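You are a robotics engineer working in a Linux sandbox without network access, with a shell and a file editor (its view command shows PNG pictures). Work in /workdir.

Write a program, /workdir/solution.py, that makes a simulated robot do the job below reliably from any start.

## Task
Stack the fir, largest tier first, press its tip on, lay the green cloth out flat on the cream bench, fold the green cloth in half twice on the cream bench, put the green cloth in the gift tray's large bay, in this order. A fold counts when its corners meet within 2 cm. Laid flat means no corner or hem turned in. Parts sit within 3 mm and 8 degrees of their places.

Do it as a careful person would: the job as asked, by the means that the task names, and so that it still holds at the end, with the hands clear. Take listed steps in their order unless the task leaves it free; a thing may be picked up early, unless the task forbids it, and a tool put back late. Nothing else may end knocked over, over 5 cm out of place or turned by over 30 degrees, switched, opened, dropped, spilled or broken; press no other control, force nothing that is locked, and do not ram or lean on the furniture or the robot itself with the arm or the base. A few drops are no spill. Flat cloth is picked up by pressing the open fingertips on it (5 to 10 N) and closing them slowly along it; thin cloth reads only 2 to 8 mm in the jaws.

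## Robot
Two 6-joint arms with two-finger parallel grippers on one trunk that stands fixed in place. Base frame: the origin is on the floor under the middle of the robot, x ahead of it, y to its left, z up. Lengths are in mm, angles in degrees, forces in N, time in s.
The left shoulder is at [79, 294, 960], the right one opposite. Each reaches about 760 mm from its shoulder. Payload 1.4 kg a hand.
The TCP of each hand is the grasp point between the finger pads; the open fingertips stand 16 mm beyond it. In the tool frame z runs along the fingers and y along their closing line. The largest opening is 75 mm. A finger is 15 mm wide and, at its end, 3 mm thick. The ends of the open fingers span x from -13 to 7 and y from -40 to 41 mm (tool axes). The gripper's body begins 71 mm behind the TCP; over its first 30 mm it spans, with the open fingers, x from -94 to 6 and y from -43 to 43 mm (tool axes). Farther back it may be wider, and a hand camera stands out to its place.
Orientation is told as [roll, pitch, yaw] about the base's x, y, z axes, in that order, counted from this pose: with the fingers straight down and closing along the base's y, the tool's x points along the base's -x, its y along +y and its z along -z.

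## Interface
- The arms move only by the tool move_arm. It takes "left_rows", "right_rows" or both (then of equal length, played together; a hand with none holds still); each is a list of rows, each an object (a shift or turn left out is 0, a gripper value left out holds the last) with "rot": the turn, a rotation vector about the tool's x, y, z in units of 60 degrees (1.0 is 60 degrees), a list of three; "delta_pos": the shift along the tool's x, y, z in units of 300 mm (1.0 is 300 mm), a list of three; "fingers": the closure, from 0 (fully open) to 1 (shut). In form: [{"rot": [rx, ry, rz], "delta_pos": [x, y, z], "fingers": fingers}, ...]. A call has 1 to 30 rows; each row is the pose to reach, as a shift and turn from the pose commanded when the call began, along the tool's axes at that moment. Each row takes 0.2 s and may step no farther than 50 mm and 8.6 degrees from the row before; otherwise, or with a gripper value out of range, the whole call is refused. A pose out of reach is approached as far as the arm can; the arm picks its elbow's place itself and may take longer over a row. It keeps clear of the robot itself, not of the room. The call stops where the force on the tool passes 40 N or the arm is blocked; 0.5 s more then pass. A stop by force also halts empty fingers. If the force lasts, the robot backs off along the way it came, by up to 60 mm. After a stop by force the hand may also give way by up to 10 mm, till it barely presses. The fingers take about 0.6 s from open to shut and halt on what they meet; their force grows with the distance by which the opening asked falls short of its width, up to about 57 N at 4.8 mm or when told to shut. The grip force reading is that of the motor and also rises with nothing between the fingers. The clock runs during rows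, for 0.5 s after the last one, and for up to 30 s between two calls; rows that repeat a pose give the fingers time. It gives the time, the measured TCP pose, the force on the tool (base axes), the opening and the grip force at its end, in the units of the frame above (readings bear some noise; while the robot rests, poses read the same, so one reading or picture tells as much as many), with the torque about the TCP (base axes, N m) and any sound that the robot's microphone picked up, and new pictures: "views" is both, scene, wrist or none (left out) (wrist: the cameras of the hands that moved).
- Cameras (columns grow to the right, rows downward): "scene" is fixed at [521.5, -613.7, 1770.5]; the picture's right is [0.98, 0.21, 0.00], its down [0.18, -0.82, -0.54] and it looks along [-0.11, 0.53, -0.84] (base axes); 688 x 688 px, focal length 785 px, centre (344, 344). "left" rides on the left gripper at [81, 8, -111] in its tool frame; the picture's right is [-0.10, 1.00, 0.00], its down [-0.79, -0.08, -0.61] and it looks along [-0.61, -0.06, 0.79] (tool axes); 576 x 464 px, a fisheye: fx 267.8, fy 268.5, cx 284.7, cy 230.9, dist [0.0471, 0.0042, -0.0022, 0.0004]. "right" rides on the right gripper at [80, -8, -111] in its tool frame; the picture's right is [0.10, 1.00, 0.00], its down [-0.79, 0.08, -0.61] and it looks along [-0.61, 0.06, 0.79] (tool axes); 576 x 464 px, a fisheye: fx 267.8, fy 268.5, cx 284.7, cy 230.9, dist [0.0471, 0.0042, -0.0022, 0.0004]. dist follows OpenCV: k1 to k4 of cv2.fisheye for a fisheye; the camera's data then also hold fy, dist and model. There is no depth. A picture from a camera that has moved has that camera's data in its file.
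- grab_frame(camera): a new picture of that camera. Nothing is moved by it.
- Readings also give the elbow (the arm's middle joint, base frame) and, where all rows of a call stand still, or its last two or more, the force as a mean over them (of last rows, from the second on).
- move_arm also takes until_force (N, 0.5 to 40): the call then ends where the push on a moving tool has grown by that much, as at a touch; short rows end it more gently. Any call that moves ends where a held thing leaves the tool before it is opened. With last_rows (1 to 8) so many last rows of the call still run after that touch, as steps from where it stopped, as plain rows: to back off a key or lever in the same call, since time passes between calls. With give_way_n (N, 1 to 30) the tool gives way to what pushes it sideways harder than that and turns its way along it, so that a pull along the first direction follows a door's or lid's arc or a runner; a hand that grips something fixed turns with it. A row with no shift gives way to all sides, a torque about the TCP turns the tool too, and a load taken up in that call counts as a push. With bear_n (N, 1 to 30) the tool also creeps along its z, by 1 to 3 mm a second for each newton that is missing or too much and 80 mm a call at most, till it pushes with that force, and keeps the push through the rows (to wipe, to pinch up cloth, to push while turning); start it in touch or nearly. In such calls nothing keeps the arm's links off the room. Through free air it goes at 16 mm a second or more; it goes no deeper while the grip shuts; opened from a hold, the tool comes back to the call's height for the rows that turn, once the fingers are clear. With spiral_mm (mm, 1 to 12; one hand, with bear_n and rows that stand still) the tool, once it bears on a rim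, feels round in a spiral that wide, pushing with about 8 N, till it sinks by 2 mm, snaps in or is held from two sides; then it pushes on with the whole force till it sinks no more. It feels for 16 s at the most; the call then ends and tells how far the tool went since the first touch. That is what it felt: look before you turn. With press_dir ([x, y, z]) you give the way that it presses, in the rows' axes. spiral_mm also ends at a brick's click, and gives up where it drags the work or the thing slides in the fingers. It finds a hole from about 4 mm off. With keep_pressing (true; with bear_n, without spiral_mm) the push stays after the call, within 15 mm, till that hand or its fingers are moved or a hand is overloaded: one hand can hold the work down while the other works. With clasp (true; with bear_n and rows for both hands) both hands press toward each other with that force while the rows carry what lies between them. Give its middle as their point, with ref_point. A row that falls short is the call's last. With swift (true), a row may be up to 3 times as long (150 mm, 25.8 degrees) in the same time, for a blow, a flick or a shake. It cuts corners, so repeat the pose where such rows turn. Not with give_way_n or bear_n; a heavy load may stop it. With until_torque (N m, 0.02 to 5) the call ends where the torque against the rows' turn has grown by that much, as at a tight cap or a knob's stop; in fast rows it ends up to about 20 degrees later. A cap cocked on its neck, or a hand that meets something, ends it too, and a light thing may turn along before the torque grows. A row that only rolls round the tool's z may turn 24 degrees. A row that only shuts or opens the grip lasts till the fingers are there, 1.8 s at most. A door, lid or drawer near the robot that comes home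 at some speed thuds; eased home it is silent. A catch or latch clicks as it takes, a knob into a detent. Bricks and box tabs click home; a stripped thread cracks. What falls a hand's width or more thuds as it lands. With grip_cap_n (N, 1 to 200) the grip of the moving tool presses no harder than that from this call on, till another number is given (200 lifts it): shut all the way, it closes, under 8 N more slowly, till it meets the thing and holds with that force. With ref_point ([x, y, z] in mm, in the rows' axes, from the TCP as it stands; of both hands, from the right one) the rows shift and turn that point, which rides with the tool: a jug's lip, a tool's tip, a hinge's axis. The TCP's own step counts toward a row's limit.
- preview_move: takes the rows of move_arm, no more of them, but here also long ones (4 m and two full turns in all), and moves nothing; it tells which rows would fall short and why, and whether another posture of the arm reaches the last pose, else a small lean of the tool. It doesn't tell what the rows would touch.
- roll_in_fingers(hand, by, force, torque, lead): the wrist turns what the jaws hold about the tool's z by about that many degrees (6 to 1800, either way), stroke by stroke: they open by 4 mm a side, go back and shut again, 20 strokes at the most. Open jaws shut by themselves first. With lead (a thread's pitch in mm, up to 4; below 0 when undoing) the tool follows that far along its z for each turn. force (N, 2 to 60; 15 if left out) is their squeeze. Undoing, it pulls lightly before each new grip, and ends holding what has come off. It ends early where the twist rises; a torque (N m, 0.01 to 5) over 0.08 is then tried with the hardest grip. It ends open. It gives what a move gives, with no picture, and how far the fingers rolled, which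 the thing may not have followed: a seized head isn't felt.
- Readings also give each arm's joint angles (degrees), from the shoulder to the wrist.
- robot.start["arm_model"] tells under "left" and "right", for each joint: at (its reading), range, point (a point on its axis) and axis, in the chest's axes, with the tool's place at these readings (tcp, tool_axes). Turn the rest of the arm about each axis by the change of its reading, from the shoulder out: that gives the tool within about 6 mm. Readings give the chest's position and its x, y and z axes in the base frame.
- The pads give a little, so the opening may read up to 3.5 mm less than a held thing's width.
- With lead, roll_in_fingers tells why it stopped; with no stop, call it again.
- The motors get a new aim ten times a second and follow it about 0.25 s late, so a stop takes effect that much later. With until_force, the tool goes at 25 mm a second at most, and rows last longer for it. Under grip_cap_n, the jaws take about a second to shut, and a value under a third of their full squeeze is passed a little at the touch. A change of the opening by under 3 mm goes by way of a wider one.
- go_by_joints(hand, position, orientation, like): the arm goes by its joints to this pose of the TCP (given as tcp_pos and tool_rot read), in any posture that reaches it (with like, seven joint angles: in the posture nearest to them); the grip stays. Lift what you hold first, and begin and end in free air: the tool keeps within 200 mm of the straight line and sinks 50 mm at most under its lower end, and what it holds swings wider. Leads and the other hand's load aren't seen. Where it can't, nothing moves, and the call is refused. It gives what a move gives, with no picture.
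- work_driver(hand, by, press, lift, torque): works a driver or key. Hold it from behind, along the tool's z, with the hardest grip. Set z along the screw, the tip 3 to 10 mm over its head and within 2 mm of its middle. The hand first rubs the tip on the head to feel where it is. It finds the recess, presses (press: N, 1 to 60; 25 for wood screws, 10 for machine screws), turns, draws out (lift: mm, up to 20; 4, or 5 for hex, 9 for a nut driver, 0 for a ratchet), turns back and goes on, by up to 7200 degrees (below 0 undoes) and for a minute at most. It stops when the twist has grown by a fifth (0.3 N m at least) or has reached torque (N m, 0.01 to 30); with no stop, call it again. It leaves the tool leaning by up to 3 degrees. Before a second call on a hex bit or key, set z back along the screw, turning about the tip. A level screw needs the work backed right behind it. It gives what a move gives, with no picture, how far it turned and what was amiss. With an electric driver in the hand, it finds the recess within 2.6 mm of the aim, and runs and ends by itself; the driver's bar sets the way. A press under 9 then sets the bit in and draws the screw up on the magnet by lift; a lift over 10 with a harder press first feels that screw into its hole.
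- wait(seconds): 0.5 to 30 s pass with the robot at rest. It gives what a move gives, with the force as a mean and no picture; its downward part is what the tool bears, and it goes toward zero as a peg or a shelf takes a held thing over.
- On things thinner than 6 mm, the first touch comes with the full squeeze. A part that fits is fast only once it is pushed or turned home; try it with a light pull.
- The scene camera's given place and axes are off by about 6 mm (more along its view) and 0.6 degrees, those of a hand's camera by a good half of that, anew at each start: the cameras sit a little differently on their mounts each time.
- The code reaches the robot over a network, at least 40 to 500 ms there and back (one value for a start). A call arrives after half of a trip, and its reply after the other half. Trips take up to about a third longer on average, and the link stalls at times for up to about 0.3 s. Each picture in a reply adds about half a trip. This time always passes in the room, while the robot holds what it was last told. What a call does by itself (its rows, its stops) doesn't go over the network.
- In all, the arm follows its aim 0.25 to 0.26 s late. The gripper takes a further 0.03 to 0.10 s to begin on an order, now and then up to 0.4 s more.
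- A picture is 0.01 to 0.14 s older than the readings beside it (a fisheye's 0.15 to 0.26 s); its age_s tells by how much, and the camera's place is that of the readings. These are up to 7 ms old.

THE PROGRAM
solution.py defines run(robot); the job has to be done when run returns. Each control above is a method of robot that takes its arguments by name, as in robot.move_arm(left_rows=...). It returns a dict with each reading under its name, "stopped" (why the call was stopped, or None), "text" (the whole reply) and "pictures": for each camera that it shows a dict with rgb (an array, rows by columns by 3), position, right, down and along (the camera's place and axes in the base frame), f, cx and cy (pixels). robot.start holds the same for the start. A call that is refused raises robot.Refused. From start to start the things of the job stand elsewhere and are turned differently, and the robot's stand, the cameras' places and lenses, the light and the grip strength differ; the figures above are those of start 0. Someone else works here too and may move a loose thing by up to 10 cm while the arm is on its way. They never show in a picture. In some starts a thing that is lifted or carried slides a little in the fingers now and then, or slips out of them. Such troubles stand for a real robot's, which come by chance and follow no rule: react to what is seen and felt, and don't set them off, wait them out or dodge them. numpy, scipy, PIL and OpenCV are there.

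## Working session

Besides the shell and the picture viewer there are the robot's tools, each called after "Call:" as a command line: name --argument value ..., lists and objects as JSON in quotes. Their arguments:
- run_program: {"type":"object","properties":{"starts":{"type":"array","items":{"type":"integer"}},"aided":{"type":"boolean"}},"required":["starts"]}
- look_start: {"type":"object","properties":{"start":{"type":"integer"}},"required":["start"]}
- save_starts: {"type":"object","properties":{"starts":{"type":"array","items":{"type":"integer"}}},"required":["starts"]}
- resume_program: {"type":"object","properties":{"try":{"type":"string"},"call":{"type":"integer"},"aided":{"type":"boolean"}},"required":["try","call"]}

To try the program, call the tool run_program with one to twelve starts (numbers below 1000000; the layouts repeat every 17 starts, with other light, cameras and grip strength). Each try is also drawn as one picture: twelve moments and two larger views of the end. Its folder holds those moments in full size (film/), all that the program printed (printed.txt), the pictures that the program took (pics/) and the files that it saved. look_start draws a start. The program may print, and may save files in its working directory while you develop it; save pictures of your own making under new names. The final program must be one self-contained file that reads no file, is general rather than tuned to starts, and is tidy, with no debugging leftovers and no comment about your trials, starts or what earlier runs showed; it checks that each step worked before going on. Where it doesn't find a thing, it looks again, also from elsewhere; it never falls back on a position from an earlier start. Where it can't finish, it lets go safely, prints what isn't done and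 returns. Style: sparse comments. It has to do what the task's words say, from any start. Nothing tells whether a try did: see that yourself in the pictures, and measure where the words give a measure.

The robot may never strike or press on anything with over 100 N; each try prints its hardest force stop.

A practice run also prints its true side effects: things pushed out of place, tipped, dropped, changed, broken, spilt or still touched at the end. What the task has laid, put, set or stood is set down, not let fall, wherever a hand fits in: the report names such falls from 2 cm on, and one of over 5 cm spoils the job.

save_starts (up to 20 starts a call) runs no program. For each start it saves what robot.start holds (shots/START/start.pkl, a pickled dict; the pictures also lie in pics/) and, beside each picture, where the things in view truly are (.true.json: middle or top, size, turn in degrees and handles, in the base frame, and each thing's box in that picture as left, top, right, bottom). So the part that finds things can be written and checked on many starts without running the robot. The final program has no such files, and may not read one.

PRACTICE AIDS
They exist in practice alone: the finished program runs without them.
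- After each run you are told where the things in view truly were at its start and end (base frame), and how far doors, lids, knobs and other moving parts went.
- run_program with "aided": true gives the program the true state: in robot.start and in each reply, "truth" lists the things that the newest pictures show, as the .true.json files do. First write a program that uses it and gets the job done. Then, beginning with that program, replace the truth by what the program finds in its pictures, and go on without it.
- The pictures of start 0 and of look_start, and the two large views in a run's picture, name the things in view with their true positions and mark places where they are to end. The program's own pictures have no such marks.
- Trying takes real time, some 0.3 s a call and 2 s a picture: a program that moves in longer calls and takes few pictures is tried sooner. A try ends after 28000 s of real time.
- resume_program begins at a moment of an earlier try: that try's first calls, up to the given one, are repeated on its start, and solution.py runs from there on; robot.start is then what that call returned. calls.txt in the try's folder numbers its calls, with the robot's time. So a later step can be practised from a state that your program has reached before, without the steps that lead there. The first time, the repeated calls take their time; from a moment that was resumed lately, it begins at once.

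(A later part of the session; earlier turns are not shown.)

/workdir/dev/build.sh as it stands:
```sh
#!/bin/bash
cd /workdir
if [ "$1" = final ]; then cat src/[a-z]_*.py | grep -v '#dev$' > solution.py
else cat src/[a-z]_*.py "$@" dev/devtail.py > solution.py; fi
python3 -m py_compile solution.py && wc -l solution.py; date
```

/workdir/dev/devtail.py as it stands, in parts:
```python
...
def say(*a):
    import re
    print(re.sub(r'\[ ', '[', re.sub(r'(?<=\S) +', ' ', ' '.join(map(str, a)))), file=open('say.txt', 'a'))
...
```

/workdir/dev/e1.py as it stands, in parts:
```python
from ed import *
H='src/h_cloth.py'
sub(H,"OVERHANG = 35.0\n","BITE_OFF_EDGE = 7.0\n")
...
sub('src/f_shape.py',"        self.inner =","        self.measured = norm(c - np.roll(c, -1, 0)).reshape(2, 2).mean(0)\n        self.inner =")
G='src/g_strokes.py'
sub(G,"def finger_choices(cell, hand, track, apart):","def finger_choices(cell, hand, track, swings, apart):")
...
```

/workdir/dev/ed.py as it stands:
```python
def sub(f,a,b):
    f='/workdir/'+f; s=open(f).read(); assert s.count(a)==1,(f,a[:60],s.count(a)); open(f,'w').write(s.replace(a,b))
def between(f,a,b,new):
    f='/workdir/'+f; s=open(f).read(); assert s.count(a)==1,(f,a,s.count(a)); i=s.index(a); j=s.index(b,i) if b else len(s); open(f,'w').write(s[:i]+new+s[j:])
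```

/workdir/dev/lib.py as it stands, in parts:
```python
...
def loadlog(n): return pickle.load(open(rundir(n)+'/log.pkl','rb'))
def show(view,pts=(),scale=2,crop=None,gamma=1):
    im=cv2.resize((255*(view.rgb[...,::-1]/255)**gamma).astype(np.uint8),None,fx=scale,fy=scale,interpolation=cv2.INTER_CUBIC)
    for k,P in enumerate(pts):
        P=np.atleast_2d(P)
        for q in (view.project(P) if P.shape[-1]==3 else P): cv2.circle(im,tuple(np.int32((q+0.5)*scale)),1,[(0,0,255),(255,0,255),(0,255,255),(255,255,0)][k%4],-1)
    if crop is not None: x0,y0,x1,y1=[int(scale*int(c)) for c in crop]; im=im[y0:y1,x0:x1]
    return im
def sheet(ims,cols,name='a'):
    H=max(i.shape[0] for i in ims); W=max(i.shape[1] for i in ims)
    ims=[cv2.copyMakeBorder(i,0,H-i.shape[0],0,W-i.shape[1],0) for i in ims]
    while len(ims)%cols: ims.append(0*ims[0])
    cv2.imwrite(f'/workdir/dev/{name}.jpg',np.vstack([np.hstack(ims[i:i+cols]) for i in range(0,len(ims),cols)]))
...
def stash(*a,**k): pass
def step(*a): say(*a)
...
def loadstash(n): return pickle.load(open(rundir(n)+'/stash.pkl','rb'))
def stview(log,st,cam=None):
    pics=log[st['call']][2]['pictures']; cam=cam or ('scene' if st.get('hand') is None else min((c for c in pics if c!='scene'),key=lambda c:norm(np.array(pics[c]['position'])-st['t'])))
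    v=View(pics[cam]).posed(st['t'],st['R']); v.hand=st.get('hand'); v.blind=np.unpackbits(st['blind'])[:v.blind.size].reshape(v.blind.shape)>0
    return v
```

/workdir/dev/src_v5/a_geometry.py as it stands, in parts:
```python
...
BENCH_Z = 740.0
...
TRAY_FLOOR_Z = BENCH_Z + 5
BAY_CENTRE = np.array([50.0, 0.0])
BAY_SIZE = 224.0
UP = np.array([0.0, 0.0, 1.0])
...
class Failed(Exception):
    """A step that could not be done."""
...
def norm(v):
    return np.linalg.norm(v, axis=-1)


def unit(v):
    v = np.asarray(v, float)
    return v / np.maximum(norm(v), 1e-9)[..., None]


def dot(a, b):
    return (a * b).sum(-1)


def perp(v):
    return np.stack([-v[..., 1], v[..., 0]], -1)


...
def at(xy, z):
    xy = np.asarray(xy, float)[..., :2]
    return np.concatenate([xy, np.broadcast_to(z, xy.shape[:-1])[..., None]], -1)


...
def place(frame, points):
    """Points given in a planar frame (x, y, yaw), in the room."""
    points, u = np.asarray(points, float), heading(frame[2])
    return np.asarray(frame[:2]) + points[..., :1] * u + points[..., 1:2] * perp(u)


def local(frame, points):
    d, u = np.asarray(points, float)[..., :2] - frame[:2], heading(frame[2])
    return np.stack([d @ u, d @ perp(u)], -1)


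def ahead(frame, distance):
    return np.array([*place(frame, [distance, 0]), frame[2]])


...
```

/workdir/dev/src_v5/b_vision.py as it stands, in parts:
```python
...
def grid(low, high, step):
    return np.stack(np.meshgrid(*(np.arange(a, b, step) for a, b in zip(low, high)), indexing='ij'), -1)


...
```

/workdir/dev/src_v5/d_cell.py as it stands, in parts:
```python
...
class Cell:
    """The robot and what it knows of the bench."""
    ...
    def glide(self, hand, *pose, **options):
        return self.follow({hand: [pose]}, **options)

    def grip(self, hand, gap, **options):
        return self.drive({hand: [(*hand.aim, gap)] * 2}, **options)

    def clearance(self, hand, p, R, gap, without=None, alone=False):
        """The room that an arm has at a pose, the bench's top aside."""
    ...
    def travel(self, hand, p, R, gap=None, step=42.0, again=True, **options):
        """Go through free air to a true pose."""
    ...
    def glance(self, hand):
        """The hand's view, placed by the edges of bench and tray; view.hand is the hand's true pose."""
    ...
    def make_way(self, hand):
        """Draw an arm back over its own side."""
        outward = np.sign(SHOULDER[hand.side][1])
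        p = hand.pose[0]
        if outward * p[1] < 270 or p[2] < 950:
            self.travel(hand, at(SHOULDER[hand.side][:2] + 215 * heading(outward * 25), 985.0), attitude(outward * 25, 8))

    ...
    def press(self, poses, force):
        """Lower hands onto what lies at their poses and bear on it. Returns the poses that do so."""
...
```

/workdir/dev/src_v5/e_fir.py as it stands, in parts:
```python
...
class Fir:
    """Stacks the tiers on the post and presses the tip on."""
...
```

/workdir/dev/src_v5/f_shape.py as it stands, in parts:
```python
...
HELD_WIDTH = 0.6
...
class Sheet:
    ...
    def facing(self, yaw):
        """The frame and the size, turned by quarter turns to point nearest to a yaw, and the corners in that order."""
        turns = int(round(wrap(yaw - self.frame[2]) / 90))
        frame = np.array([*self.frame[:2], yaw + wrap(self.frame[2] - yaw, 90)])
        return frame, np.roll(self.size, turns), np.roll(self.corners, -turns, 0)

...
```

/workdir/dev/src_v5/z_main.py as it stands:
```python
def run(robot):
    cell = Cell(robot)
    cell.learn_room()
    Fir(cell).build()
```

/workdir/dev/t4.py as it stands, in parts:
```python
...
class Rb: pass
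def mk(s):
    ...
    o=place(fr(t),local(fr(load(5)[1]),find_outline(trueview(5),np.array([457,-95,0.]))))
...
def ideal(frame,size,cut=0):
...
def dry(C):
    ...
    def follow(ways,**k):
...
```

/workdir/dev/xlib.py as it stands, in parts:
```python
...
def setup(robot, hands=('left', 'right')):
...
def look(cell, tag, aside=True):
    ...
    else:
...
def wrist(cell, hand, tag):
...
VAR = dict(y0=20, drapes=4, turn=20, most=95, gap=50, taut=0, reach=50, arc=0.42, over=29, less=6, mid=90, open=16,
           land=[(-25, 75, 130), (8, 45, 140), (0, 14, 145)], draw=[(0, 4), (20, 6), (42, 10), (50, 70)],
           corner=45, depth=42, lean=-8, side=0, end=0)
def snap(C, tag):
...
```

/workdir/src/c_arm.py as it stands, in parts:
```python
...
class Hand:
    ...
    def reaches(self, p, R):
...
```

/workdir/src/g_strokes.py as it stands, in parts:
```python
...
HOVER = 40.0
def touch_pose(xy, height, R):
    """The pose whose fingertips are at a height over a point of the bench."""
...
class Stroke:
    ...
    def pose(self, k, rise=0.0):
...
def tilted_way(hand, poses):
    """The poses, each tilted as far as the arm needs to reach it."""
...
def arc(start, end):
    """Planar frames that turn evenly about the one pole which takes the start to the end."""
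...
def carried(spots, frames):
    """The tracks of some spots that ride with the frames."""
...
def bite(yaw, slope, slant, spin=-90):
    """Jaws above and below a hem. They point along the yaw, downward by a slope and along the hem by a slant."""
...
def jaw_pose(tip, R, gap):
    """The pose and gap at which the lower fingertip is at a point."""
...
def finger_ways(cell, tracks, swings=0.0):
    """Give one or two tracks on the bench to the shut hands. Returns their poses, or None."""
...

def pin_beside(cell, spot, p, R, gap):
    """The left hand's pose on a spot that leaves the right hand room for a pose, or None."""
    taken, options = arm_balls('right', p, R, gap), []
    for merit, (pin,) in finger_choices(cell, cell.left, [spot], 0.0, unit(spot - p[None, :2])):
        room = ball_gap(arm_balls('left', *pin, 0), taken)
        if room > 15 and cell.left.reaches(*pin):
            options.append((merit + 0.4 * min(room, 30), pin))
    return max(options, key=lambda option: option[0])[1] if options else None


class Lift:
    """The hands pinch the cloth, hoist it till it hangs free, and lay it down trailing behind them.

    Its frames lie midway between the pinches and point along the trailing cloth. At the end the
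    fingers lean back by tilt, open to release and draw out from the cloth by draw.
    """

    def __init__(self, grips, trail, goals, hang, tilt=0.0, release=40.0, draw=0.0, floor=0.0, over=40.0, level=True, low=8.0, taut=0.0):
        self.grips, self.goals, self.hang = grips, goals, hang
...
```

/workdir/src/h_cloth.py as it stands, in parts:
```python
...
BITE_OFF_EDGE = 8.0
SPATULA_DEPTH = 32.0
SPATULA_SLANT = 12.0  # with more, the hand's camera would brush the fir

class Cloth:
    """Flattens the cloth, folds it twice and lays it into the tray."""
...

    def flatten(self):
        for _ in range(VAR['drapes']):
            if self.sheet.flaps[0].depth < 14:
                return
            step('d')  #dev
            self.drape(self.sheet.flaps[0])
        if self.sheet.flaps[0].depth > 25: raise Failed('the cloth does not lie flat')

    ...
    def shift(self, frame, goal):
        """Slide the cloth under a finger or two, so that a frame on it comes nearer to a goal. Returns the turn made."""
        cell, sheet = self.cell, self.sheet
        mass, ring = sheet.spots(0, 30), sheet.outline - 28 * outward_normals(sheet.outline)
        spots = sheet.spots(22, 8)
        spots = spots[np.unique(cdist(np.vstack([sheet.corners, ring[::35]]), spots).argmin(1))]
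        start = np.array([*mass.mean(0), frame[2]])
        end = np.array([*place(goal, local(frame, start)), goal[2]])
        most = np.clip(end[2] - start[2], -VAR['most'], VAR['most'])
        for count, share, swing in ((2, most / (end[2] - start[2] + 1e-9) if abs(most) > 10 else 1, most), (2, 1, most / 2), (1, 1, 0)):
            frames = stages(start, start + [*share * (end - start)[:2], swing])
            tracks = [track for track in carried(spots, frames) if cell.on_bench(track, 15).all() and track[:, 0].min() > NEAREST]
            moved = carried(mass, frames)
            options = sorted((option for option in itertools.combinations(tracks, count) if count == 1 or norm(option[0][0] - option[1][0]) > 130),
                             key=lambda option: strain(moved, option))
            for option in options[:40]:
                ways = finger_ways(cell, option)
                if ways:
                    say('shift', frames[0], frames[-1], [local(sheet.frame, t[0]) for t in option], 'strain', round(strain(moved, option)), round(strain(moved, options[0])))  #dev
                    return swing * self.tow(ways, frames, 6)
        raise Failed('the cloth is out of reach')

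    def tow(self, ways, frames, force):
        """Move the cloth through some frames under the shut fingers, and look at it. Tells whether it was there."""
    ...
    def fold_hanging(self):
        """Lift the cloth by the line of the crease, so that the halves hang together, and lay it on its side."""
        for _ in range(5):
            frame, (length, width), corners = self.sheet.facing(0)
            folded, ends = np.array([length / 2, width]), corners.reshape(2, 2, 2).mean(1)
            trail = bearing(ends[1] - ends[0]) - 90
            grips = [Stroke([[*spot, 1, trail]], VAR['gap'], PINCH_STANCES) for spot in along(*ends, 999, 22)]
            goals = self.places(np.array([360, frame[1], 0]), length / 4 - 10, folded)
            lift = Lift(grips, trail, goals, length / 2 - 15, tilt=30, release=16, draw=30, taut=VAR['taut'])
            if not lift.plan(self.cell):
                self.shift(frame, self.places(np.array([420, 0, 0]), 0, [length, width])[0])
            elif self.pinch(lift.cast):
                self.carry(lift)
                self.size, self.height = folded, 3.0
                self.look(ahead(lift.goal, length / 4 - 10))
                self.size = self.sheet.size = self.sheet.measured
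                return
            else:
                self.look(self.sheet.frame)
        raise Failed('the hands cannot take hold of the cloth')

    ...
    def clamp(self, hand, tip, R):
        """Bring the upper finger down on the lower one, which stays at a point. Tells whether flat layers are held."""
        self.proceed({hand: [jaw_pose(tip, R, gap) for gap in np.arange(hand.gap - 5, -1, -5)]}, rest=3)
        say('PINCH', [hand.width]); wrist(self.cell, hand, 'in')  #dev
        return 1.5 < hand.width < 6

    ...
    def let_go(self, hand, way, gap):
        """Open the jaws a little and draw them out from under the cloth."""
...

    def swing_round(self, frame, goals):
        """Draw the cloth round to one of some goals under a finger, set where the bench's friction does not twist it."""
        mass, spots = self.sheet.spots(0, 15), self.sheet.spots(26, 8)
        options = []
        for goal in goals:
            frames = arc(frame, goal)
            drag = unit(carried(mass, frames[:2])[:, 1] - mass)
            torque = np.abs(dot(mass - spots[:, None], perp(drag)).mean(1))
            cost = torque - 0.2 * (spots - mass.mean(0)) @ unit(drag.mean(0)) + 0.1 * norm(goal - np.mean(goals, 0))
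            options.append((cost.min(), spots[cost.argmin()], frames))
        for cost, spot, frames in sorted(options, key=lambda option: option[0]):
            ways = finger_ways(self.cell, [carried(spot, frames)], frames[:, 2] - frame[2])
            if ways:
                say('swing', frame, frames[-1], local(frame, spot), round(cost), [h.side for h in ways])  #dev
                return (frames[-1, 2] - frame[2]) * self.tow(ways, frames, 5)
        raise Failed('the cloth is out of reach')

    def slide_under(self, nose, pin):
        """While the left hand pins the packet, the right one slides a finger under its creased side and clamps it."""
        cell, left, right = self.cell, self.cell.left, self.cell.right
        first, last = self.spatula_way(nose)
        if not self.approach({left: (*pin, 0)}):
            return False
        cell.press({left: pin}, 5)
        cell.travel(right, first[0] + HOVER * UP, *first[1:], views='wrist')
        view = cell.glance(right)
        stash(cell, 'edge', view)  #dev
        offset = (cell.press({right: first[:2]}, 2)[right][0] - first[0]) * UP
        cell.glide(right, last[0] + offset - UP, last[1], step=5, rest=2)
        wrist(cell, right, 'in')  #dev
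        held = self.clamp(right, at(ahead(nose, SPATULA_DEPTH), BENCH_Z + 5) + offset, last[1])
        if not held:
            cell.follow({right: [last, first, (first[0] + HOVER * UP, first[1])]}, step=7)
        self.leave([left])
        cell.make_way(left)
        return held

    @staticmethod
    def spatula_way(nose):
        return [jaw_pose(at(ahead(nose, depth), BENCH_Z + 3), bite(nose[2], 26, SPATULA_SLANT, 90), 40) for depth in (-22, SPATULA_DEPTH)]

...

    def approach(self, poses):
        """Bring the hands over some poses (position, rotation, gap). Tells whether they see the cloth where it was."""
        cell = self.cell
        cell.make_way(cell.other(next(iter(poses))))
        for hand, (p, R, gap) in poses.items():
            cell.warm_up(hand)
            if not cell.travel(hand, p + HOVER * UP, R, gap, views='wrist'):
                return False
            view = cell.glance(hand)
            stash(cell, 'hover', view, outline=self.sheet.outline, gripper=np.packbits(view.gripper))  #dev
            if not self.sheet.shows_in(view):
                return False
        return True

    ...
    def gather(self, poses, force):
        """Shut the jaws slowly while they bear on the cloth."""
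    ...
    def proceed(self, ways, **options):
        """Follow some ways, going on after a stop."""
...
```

View /workdir/dev/a.jpg

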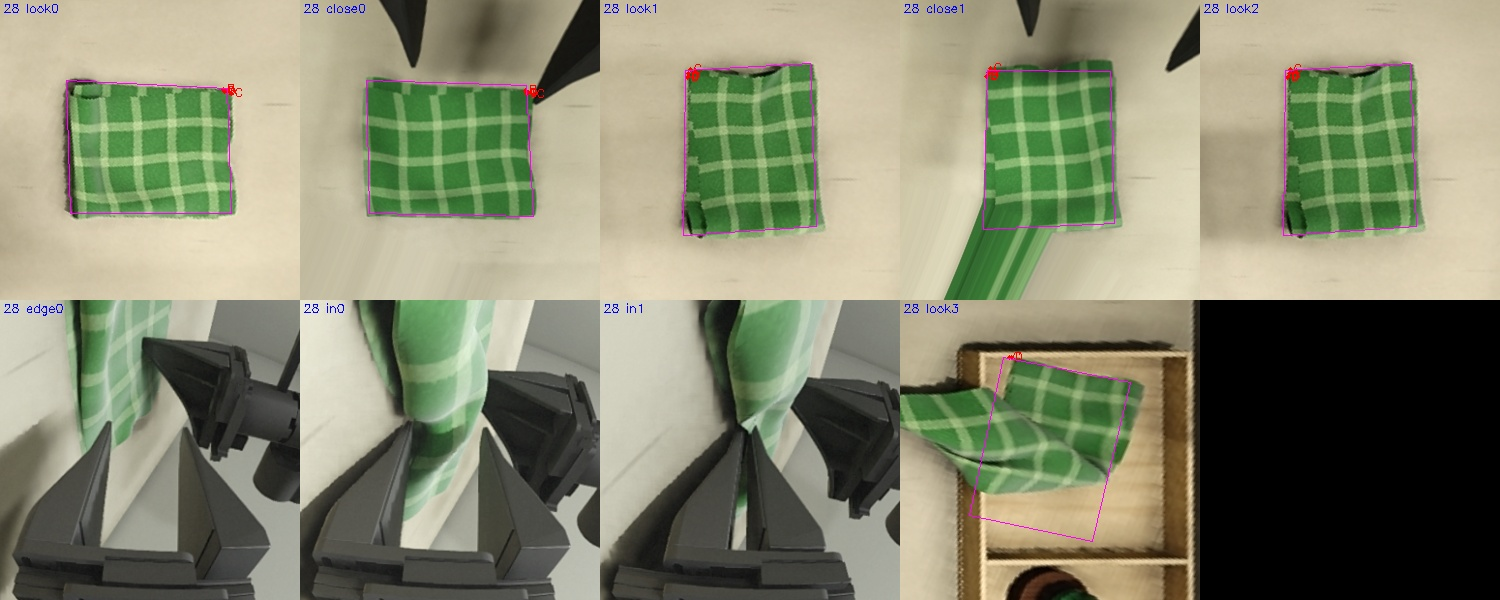

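```bash
cd /workdir/dev && python3 - <<'E'
from lib import *
ims=[]
for n,ks in (('28',(0,1,2)),('27',(1,3,4,5))):
    log=loadlog(n); S=[st for st in loadstash(n) if st['tag'] in('in','edge')]
    for k in ks[-3:]:
        v=stview(log,S[k]); ims.append(cv2.rotate(show(v,scale=2.2,crop=(170,40,400,290),gamma=.7),cv2.ROTATE_90_COUNTERCLOCKWISE))
sheet(ims,3)
E
```

```text
(no output)
```

View /workdir/dev/a.jpg

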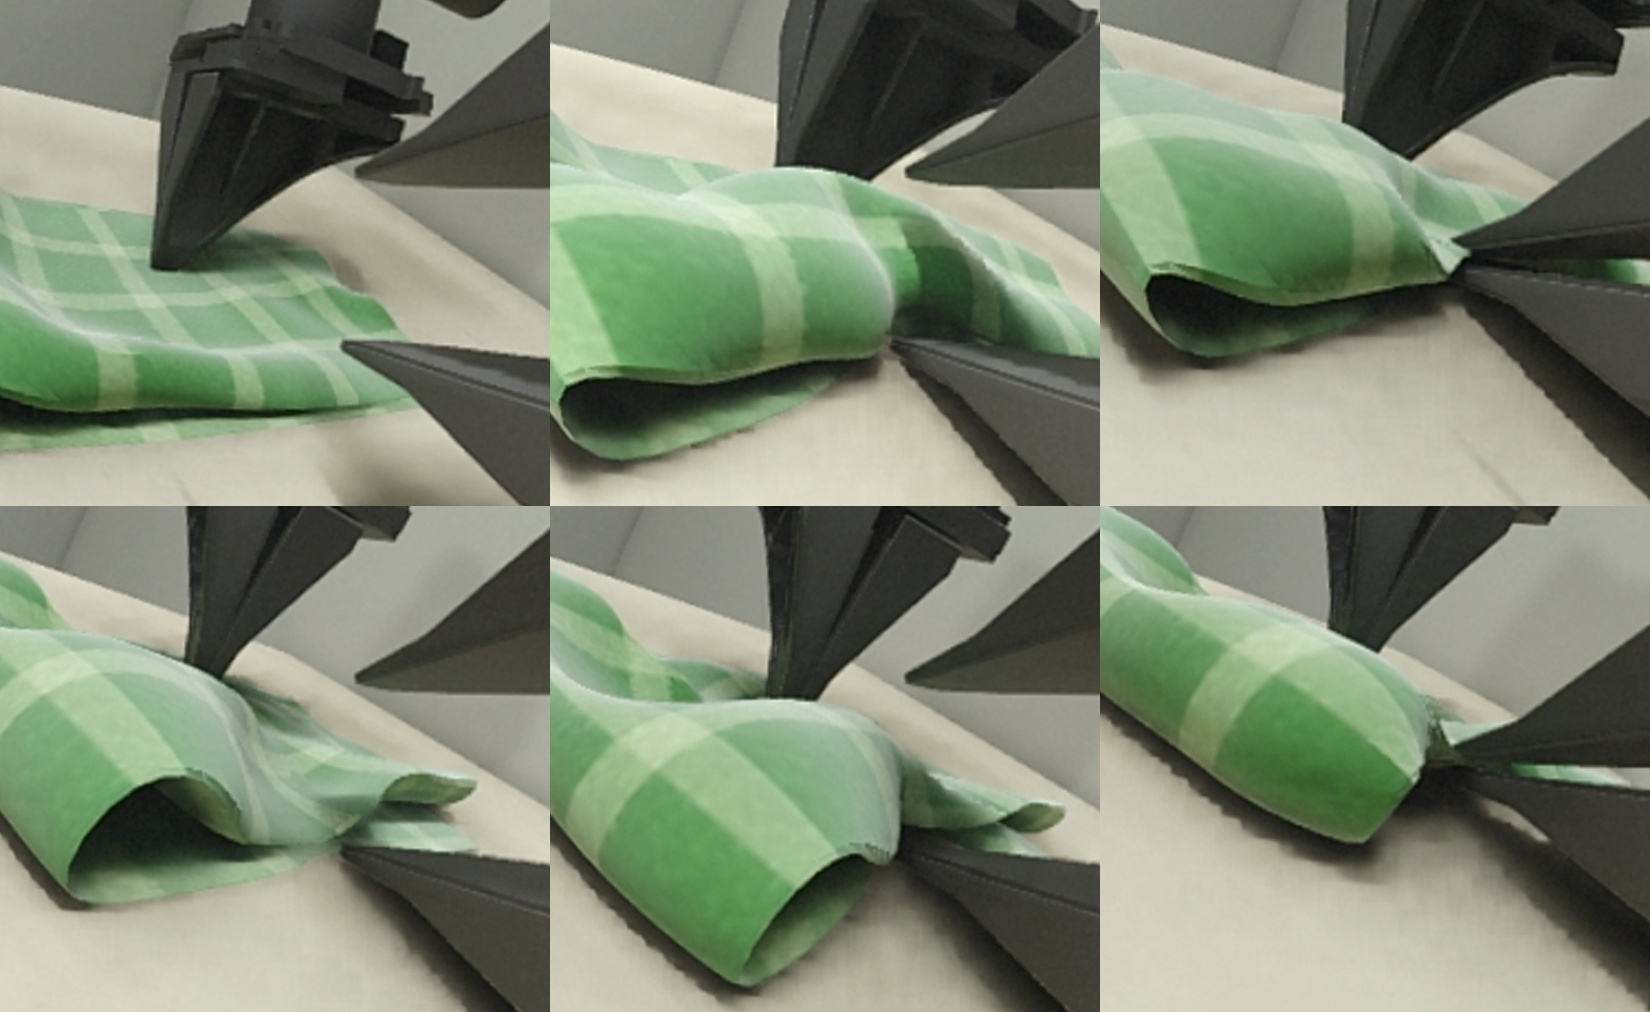

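```bash
cd /workdir
cd dev && cat > x12.py <<'E'
X = dict(turn=1, mode='side', slope=30, depth=18, gap=44)
def experiment(robot):
    cell = setup(robot); C = Cloth(cell); right = cell.right
    C.size, C.height = np.array([183., 148]), 9.; C.look(); step('p')
    bay, yaw = np.array([*place(cell.tray, BAY_CENTRE), cell.tray[2] + 90]), -90.0 if X['turn'] else 90.
    while abs(yaw - bay[2]) > 20:
        frame = C.sheet.facing(yaw)[0]; half = abs(yaw - bay[2]) > 110
        goals = at(place(bay, grid([320 + 70 * half, -40], [421 + 70 * half, 41], 20).reshape(-1, 2)), bay[2] + half * (frame[2] - bay[2]) / 2)
        yaw = frame[2] + C.swing_round(frame, goals)
    frame, size, corners = C.sheet.facing(yaw); nose = np.array([*corners[[0, 3]].mean(0), frame[2]]); D = X['depth']
    say('NOTE call', len(robot.log) - 1, nose)
    if X['mode'] == 'side':
        R = bite(nose[2], X['slope'], 12, 90); first, last = [jaw_pose(at(ahead(nose, d), BENCH_Z + 3), R, X['gap']) for d in (-22, D)]
        cell.travel(right, first[0] + HOVER * UP, *first[1:], views='wrist'); stash(cell, 'edge', cell.glance(right))
        offset = (cell.press({right: first[:2]}, 2)[right][0] - first[0]) * UP
        cell.glide(right, last[0] + offset - UP, R, step=5, rest=2); wrist(cell, right, 'in')
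        C.clamp(right, at(ahead(nose, D), BENCH_Z + 5) + offset, R); cell.grip(right, 0)
    else:
        R = bite(nose[2], 90, 12, 90); pose = touch_pose(ahead(nose, D)[:2], 1, R)
        cell.travel(right, pose[0] + HOVER * UP, R, X['gap'], views='wrist'); stash(cell, 'edge', cell.glance(right))
        C.gather({right: pose}, X['force']); wrist(cell, right, 'in')
    say('PINCH', [right.width])
    start, aside = local(bay, ahead(nose, D)); rim, end = BAY_SIZE / 2, X.get('held', D) - size[0] / 2 - 3; way = []
    for s in np.linspace(start, end, 21)[1:]:
        share = np.interp(s, [rim, start], [0, 1])
        z = np.interp(s, [end, end + 40, rim - 50, rim + 30, start - 30, start], [19, 39, 52, 52, 22, 5])
        way.append((at(place(bay, [s, share ** 2 * (aside + 12) - 12]), BENCH_Z + z), bite(bay[2] + share * (nose[2] - bay[2]), np.interp(start - s, [0, 80], [X['slope'], 60]), 12, 90)))
    way = tilted_way(right, way)
    for k in range(0, 20, 4): C.proceed({right: way[k:k + 4]}, step=12); snap(C, 'over')
    C.let_go(right, [(at(ahead(bay, end - back), BENCH_Z + z), way[-1][1]) for back, z in ((0, 22), (16, 38), (30, 62), (35, 100))], 24)
    C.height = 14.; C.look(bay)
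E
cd ..; dev/build.sh dev/xlib.py dev/x12.py
```

```text
2097 solution.py
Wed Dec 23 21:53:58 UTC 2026
```

Call:
resume_program --try "025_start12" --call 351 --aided true

```text
start 12: the program ran to its end; ended at 722 s after 53 calls; force stops 0; side effects: none; picture: runs/029_start12/film.png
truly, at the start (base frame, mm): largest fir tier middle [412.0, -43.0, 748.0], turned 80.0 degrees; large fir tier middle [508.0, -81.0, 748.0], turned 107.0 degrees; middle fir tier middle [310.0, -87.0, 748.0], turned -36.0 degrees; small fir tier middle [646.0, -115.0, 748.0], turned -69.0 degrees; smallest fir tier middle [495.0, 1.0, 748.0], turned 158.0 degrees; fir tip middle [341.0, -5.0, 755.0], turned 101.0 degrees; green cloth middle [459.0, 219.0, 742.0], its own corners [[281.0, 335.0, 741.0], [537.0, 201.0, 742.0], [656.0, 125.0, 741.0], [504.0, 253.0, 741.0]], 65% lying open; cream bench top [507.0, 5.0, 740.0], turned -90.0 degrees; gift tray's large bay top [482.0, -290.0, 745.0], turned -90.0 degrees; fir tree foot middle [317.0, -240.0, 809.0], turned -90.0 degrees; gift tray middle [432.0, -290.0, 755.0], turned -90.0 degrees
truly, at the end (base frame, mm): largest fir tier middle [311.0, -266.0, 787.0], turned 5.0 degrees; large fir tier middle [311.0, -266.0, 804.0], turned 47.0 degrees; middle fir tier middle [311.0, -266.0, 821.0], turned -89.0 degrees; small fir tier middle [311.0, -266.0, 838.0], turned -180.0 degrees; smallest fir tier middle [311.0, -265.0, 855.0], turned -16.0 degrees; fir tip middle [312.0, -265.0, 880.0], turned 35.0 degrees; green cloth middle [497.0, -288.0, 748.0], its own corners [[427.0, -193.0, 746.0], [426.0, -196.0, 746.0], [432.0, -196.0, 749.0], [430.0, -203.0, 749.0]], 27% lying open; cream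 bench top [507.0, 5.0, 740.0], turned -90.0 degrees; gift tray's large bay top [482.0, -291.0, 745.0], turned -90.0 degrees; gift tray middle [432.0, -291.0, 755.0], turned -90.0 degrees; fir tree foot middle [311.0, -265.0, 809.0], turned -90.0 degrees
```

```bash
cd /workdir/dev && python3 film.py 280 6 29 && grep '^SHEET\|^TRUE\|^SNAP\|^NOTE\|^PINCH\|^swing\|stopped' ../runs/029_*/say.txt | cut -c1-160
```

```text
SHEET [421.3 197.6 88.6] [7, 5, 4, 2] [183. 151. 184. 144.] area 0.984
TRUE [[488, 108, 741], [490, 112, 741], [485, 103, 741], [487, 111, 743]] 0.27 765.0
swing [421.3 197.6 -91.4] [508.6 125.5 -0.6] [63.9 -33.8] -8 ['left']
SHEET [509.1 122.7 -2.6] [9, 4, 3, 2] [186. 143. 188. 153.] area 0.998
TRUE [[599, 186, 741], [594, 188, 741], [603, 184, 741], [595, 187, 744]] 0.28 765.0
swing [509.1 122.7 -2.6] [448.9 55.3 90.2] [-66.4 49.2] -6 ['left']
SHEET [452.8 48.3 85.4] [6, 5, 3, 2] [194. 147. 190. 148.] area 1.033
TRUE [[386, 142, 741], [384, 138, 741], [388, 146, 741], [384, 136, 744]] 0.27 764.0
NOTE call 32 [445.2 -47.3 85.4]
PINCH [4.3]
PINCH [2.6]
SNAP over [[396, 55, 741], [395, 50, 741], [400, 54, 742], [398, 44, 745]]
SNAP over [[415, -18, 741], [413, -23, 741], [418, -19, 742], [416, -29, 745]]
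SNAP over [[425, -75, 741], [423, -80, 742], [427, -76, 742], [425, -86, 744]]
SNAP over [[419, -147, 759], [418, -149, 769], [423, -148, 769], [421, -157, 776]]
SNAP over [[427, -193, 746], [426, -197, 746], [432, -197, 748], [430, -204, 749]]
SHEET [507.3 -284.2 87. ] [9, 5, 2, 2] [193. 148. 185. 146.] area 1.008
TRUE [[435, -187, 746], [434, -190, 746], [440, -190, 749], [438, -197, 749]] 0.27 765.0
```

View /workdir/dev/a.jpg

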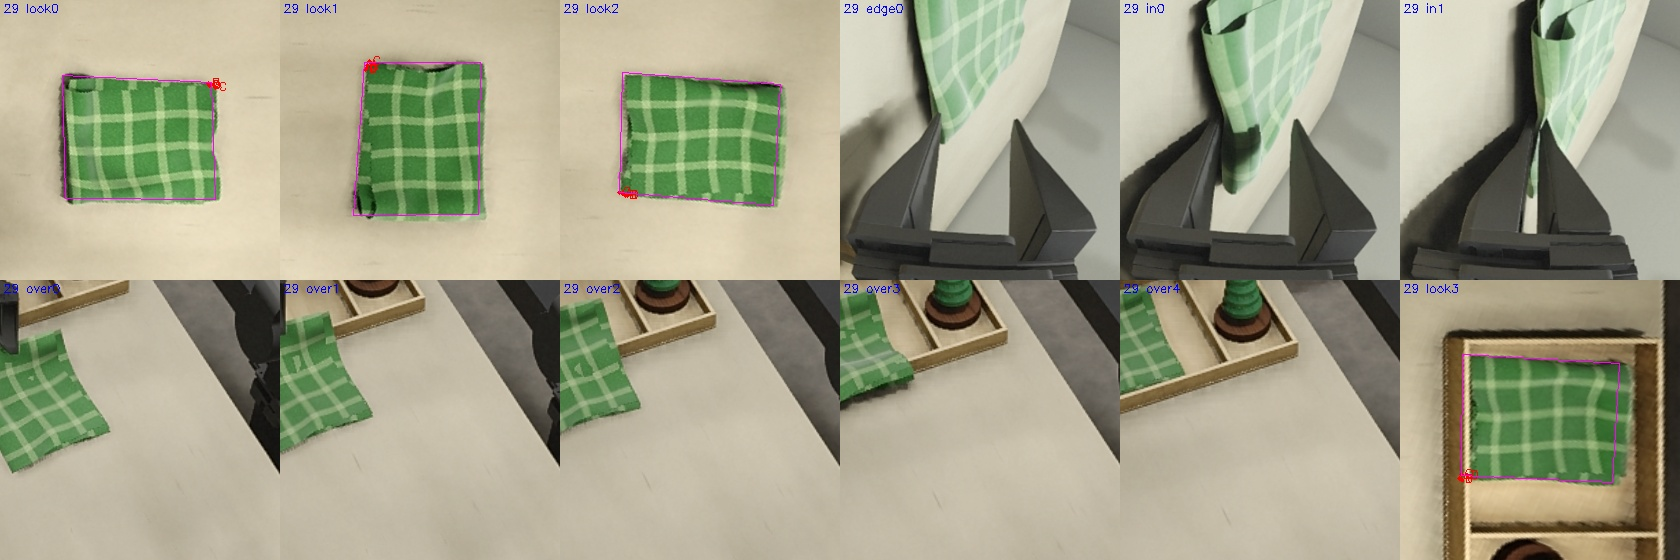

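```bash
cd /workdir
cd dev && cat > e.py <<'E'
from ed import *
G='src/g_strokes.py'; H='src/h_cloth.py'
between(G,'def pin_beside','class Lift','')
sub(H,"for gap in np.arange(hand.gap - 5, -1, -5)]","for gap in np.linspace(hand.gap, 0, int(hand.gap / 5) + 1)[1:]]")
sub(H,"SPATULA_DEPTH = 32.0\nSPATULA_SLANT","CREASE_BITE = 18.0\nCREASE_SLANT")
between(H,'    def swing_round(self','    def approach(self','''    def swing_round(self, frame, goals):
        """Draw the packet round to one of some goals under a finger, set where the bench's friction does not twist it."""
        mass, spots = self.sheet.spots(0, 15), self.sheet.spots(26, 8)
        crushing = np.maximum(45 - self.size[0] / 2 - local(frame, spots)[:, 0], 0)
        options = []
        for goal in goals:
            frames = arc(frame, goal)
            drag = unit(carried(mass, frames[:2])[:, 1] - mass)
            torque = np.abs(dot(mass - spots[:, None], perp(drag)).mean(1))
            cost = torque + crushing - 0.2 * (spots - mass.mean(0)) @ unit(drag.mean(0)) + 0.1 * norm(goal - goals.mean(0))
            options.append((cost.min(), spots[cost.argmin()], frames))
        for cost, spot, frames in sorted(options, key=lambda option: option[0]):
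            ways = finger_ways(self.cell, [carried(spot, frames)], frames[:, 2] - frame[2])
            if ways:
                say('swing', frame, frames[-1], local(frame, spot), round(cost), [h.side for h in ways])  #dev
                return (frames[-1, 2] - frame[2]) * self.tow(ways, frames, 5)
        raise Failed('the cloth is out of reach')

    @staticmethod
    def crease_way(nose, depth=CREASE_BITE):
        return [jaw_pose(at(ahead(nose, s), BENCH_Z + 3), bite(nose[2], 30, CREASE_SLANT, 90), 45) for s in (-22, depth)]

    def take_crease(self, nose, depth):
        """Slide the right hand's lower finger under the bulge of the second crease, and clamp it."""
        cell, hand = self.cell, self.cell.right
        first, last = self.crease_way(nose, depth)
        if not self.approach({hand: first}):
            return False
        offset = (cell.press({hand: first[:2]}, 2)[hand][0] - first[0]) * UP
        cell.glide(hand, last[0] + offset - UP, last[1], step=5, rest=2)
        wrist(cell, hand, 'in')  #dev
        if self.clamp(hand, at(ahead(nose, depth), BENCH_Z + 5) + offset, last[1]):
            return True
        cell.follow({hand: [last, first, (first[0] + HOVER * UP, first[1])]}, step=7)
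        return False

    def haul(self, nose, bay):
        """Draw the packet low over the rim, so that it never hangs, and let go of it on the bay's floor."""
        hand = self.cell.right
        start, aside = local(bay, hand.pose[0])
        rim, end = BAY_SIZE / 2, CREASE_BITE - self.size[0] / 2 - 5
        way = []
        for s in np.linspace(start, end, 21)[1:]:
            share = np.interp(s, [rim, start], [0, 1])
            z = np.interp(s, [end, end + 40, rim - 50, rim + 30, start - 30, start], [19, 39, 52, 52, 22, 5])
            way.append((at(place(bay, [s, share ** 2 * (aside + 12) - 12]), BENCH_Z + z),
                        bite(bay[2] + share * (nose[2] - bay[2]), np.interp(start - s, [0, 80], [30, 60]), CREASE_SLANT, 90)))
        way = tilted_way(hand, way)
        self.proceed({hand: way}, step=12, rest=2)
        self.let_go(hand, [(at(ahead(bay, end - back), BENCH_Z + z), way[-1][1]) for back, z in ((0, 22), (16, 38), (30, 62), (35, 100))], 24)

    def pack(self):
        """Turn the packet's second crease toward the tray, take it there and draw it into the large bay."""
        cell = self.cell
        bay, yaw, depth = np.array([*place(cell.tray, BAY_CENTRE), cell.tray[2] + 90]), -90.0, CREASE_BITE
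        for _ in range(9):
            frame, _, corners = self.sheet.facing(yaw)
            nose, yaw = np.array([*corners[[0, 3]].mean(0), frame[2]]), frame[2]
            distance, aside = local(bay, nose)
            say('nose', nose, distance, aside)  #dev
            if not (abs(yaw - bay[2]) < 20 and distance > 190 and abs(aside) < 70
                    and all(cell.right.reaches(*pose[:2]) and cell.clearance(cell.right, *pose, alone=True) > 8 for pose in self.crease_way(nose))):
                halfway = abs(yaw - bay[2]) > 110
                spots = place(bay, grid([350, -50], [451, 31], 20).reshape(-1, 2) + [60 * halfway, 0])
                yaw += self.swing_round(frame, at(spots, bay[2] + halfway * (yaw - bay[2]) / 2))
            elif self.take_crease(nose, depth):
                self.haul(nose, bay)
                self.height += TRAY_FLOOR_Z - BENCH_Z
                self.look(bay)
                return
            else:
                depth += 8
                self.look(self.sheet.frame)
        raise Failed('the hands cannot take hold of the folded cloth')

''')
E
python3 e.py; cat > t7.py <<'E'
from t4 import *
for s in map(int,sys.argv[1:]):
    C,cell=mk(s); dry(C); t=time.time(); C.size=np.array([183.,150]); C.sheet=ideal(np.array([421,cell.bench[1]+187,-90.]),C.size)
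    C.inspect=lambda e:None; C.approach=lambda p:True; cell.press=lambda poses,f:(cell.follow({h:[p] for h,p in poses.items()}),poses)[1]; cell.right.gap=40
    cell.make_way(cell.left)
    try: C.pack()
    except Failed as e: print('FAILED',e)
    print('==',s,cell.bench,round(time.time()-t))
E
python3 t7.py 5 10 12 3 7 | grep -v PINCH
```

```text
nose [421.  183.5 -90. ] 573.5 11.000000000000036
swing [421.  92. -90.] [482.  20.   0.] [ 59.5 -43. ] 1 ['right']
nose [390.5  20.    0. ] 410.0 41.50000000000003
swing [482.  20.   0.] [402. -40.  90.] [-43.5  45. ] 1 ['left']
nose [ 402.  -131.5   90. ] 258.5 30.000000000000014
   TIGHT right [ 402.  -142.2  762.5] 21 13
   TIGHT right [ 444.  -468.5  759. ] 21 4
   TIGHT right [ 432.  -503.5  840. ] 6 5
== 5 [457. -95.   0.] 1
nose [421.  333.5 -90. ] 573.5 11.000000000000036
swing [421. 242. -90.] [482. 170.   0.] [ 59.5 -43. ] 1 ['left']
nose [390.5 170.    0. ] 410.0 41.50000000000003
swing [482. 170.   0.] [402. 110.  90.] [-43.5  45. ] 1 ['left']
nose [402.   18.5  90. ] 258.5 30.000000000000014
   TIGHT right [402.    7.8 762.5] 22 13
   TIGHT right [ 444.  -318.5  759. ] 25 4
   TIGHT right [ 432.  -353.5  840. ] 31 5
== 10 [457.  55.   0.] 1
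nose [421.  283.5 -90. ] 573.5 61.000000000000036
swing [421. 192. -90.] [512. 160.   0.] [ 59.5 -27. ] -6 ['left']
nose [420.5 160.    0. ] 450.0 61.50000000000003
swing [512. 160.   0.] [472.  80.  90.] [-43.5  45. ] -2 ['left']
nose [472.  -11.5  90. ] 278.5 10.000000000000018
   TIGHT right [ 494.  -368.5  759. ] 23 4
   TIGHT right [ 482.  -403.5  840. ] 19 5
== 12 [507.   5.   0.] 1
nose [421.  183.5 -90. ] 573.5 111.00000000000003
swing [421.  92. -90.] [562.  60.   0.] [59.5  5. ] -9 ['left']
nose [470.5  60.    0. ] 450.0 61.50000000000003
swing [562.  60.   0.] [522. -20.  90.] [-43.5  45. ] -2 ['left']
nose [ 522.  -111.5   90. ] 278.5 10.000000000000018
   TIGHT right [ 544.  -468.5  759. ] 5 5
   TIGHT right [ 532.  -503.5  840. ] 4 5
== 3 [557. -95.   0.] 1
nose [421.  333.5 -90. ] 573.5 111.00000000000003
swing [421. 242. -90.] [562. 210.   0.] [59.5  5. ] -9 ['left']
nose [470.5 210.    0. ] 450.0 61.50000000000003
swing [562. 210.   0.] [522. 130.  90.] [-43.5  45. ] -2 ['left']
nose [522.   38.5  90. ] 278.5 10.000000000000018
   TIGHT right [ 544.  -318.5  759. ] 16 4
   TIGHT right [ 532.  -353.5  840. ] 12 5
== 7 [557.  55.   0.] 1
```

```bash
cd /workdir/dev && cat > e.py <<'E'
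from ed import *
G='src/g_strokes.py'; H='src/h_cloth.py'
sub(H,"np.interp(start - s, [0, 80], [30, 60])","np.interp(s, [end, end + 60, start - 80, start], [66, 60, 60, 30])")
sub(H,"((0, 22), (16, 38), (30, 62), (35, 100))","((0, 22), (13, 39), (25, 63), (30, 100))")
sub(H,"VAR['drapes']","4")
sub(H,"-VAR['most'], VAR['most']","-95, 95")
sub(H,"VAR['gap']","50")
sub(H,", taut=VAR['taut']","")
sub(H,'''    def flatten(self):
''','''    def flatten(self):
        self.look()
''')
open('/workdir/src/z_main.py','w').write('''def withdraw(cell):
    """Set down whatever the hands hold and take them clear of the bench."""
    for hand in cell.hands:
        try:
            p, R = hand.pose
            if hand.gap < 1 and hand.width > HELD_WIDTH:
                cell.glide(hand, at(p, BENCH_Z + 6), R, step=10, until_force=15)
                cell.grip(hand, min(hand.width + 20, 75))
            hand.load = 0.0
            cell.make_way(hand)
        except cell.robot.Refused as refusal:
            print(f'The {hand.side} hand could not withdraw: {refusal}')


def run(robot):
    cell = Cell(robot)
    cloth = Cloth(cell)
    steps = [('find the bench', cell.learn_room), ('stack the fir and press its tip on', Fir(cell).build),
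             ('lay the cloth flat', cloth.flatten), ('fold it once', cloth.fold_hanging),
             ('fold it again', cloth.fold_over), ('put it in the large bay', cloth.pack)]
    try:
        while steps:
            step(' pgfcbr'[len(steps)])  #dev
            steps[0][1]()
            steps.pop(0)
    except (Failed, robot.Refused) as reason:
        print(f'Stopped, since {reason}. Not done: {", ".join(name for name, _ in steps)}.')
    withdraw(cell)
''')
E
python3 e.py; python3 t7.py 5 3 | grep TIGHT; cat > t6.py <<'E'
from t4 import *
for s in map(int,sys.argv[1:]):
    C,cell=mk(s); dry(C); t=time.time(); l=C.look; C.look=lambda e=None: e is None or l(e)
    try: C.flatten(); C.fold_hanging()
    except Failed as e: print('FAILED',e)
    print('==',s,round(time.time()-t))
E
(python3 t6.py 0 1 2 3 4 5 6 7 8 > o1.txt 2>&1 &  python3 t6.py 9 10 11 12 13 14 15 16 > o2.txt 2>&1; wait); cat o1.txt o2.txt | awk '/^drape/{printf "%s ", ($NF=="True")?"D":"x"} /^shift/{printf "S "} /^plan/{printf "F "} /FAILED|Error/{printf "%s ", $0} /^==/{print}'
```

```text
   TIGHT right [ 402.  -142.2  762.5] 21 13
   TIGHT right [ 444.  -468.5  759. ] 22 7
   TIGHT right [ 432.  -498.5  840. ] 14 8
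   TIGHT right [ 544.  -468.5  759. ] 5 9
   TIGHT right [ 532.  -498.5  840. ] 5 9
x x x x x S D S D F == 0 4
S D S D F == 1 3
S D S D F == 2 4
S D S D F == 3 5
S D S D F == 4 4
D S D F == 5 3
S D S D F == 6 3
S S D S D F == 7 5
S D S D F == 8 5
S D S D F == 9 4
S D S D F == 10 3
S D S D F == 11 4
S D S D F == 12 4
S D S D F == 13 3
x x x x x S D S D F == 14 4
S S D S D F == 15 5
S D S D F == 16 4
```

```bash
cd /workdir && dev/build.sh dev/xlib.py
```

```text
2075 solution.py
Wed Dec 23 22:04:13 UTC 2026
```

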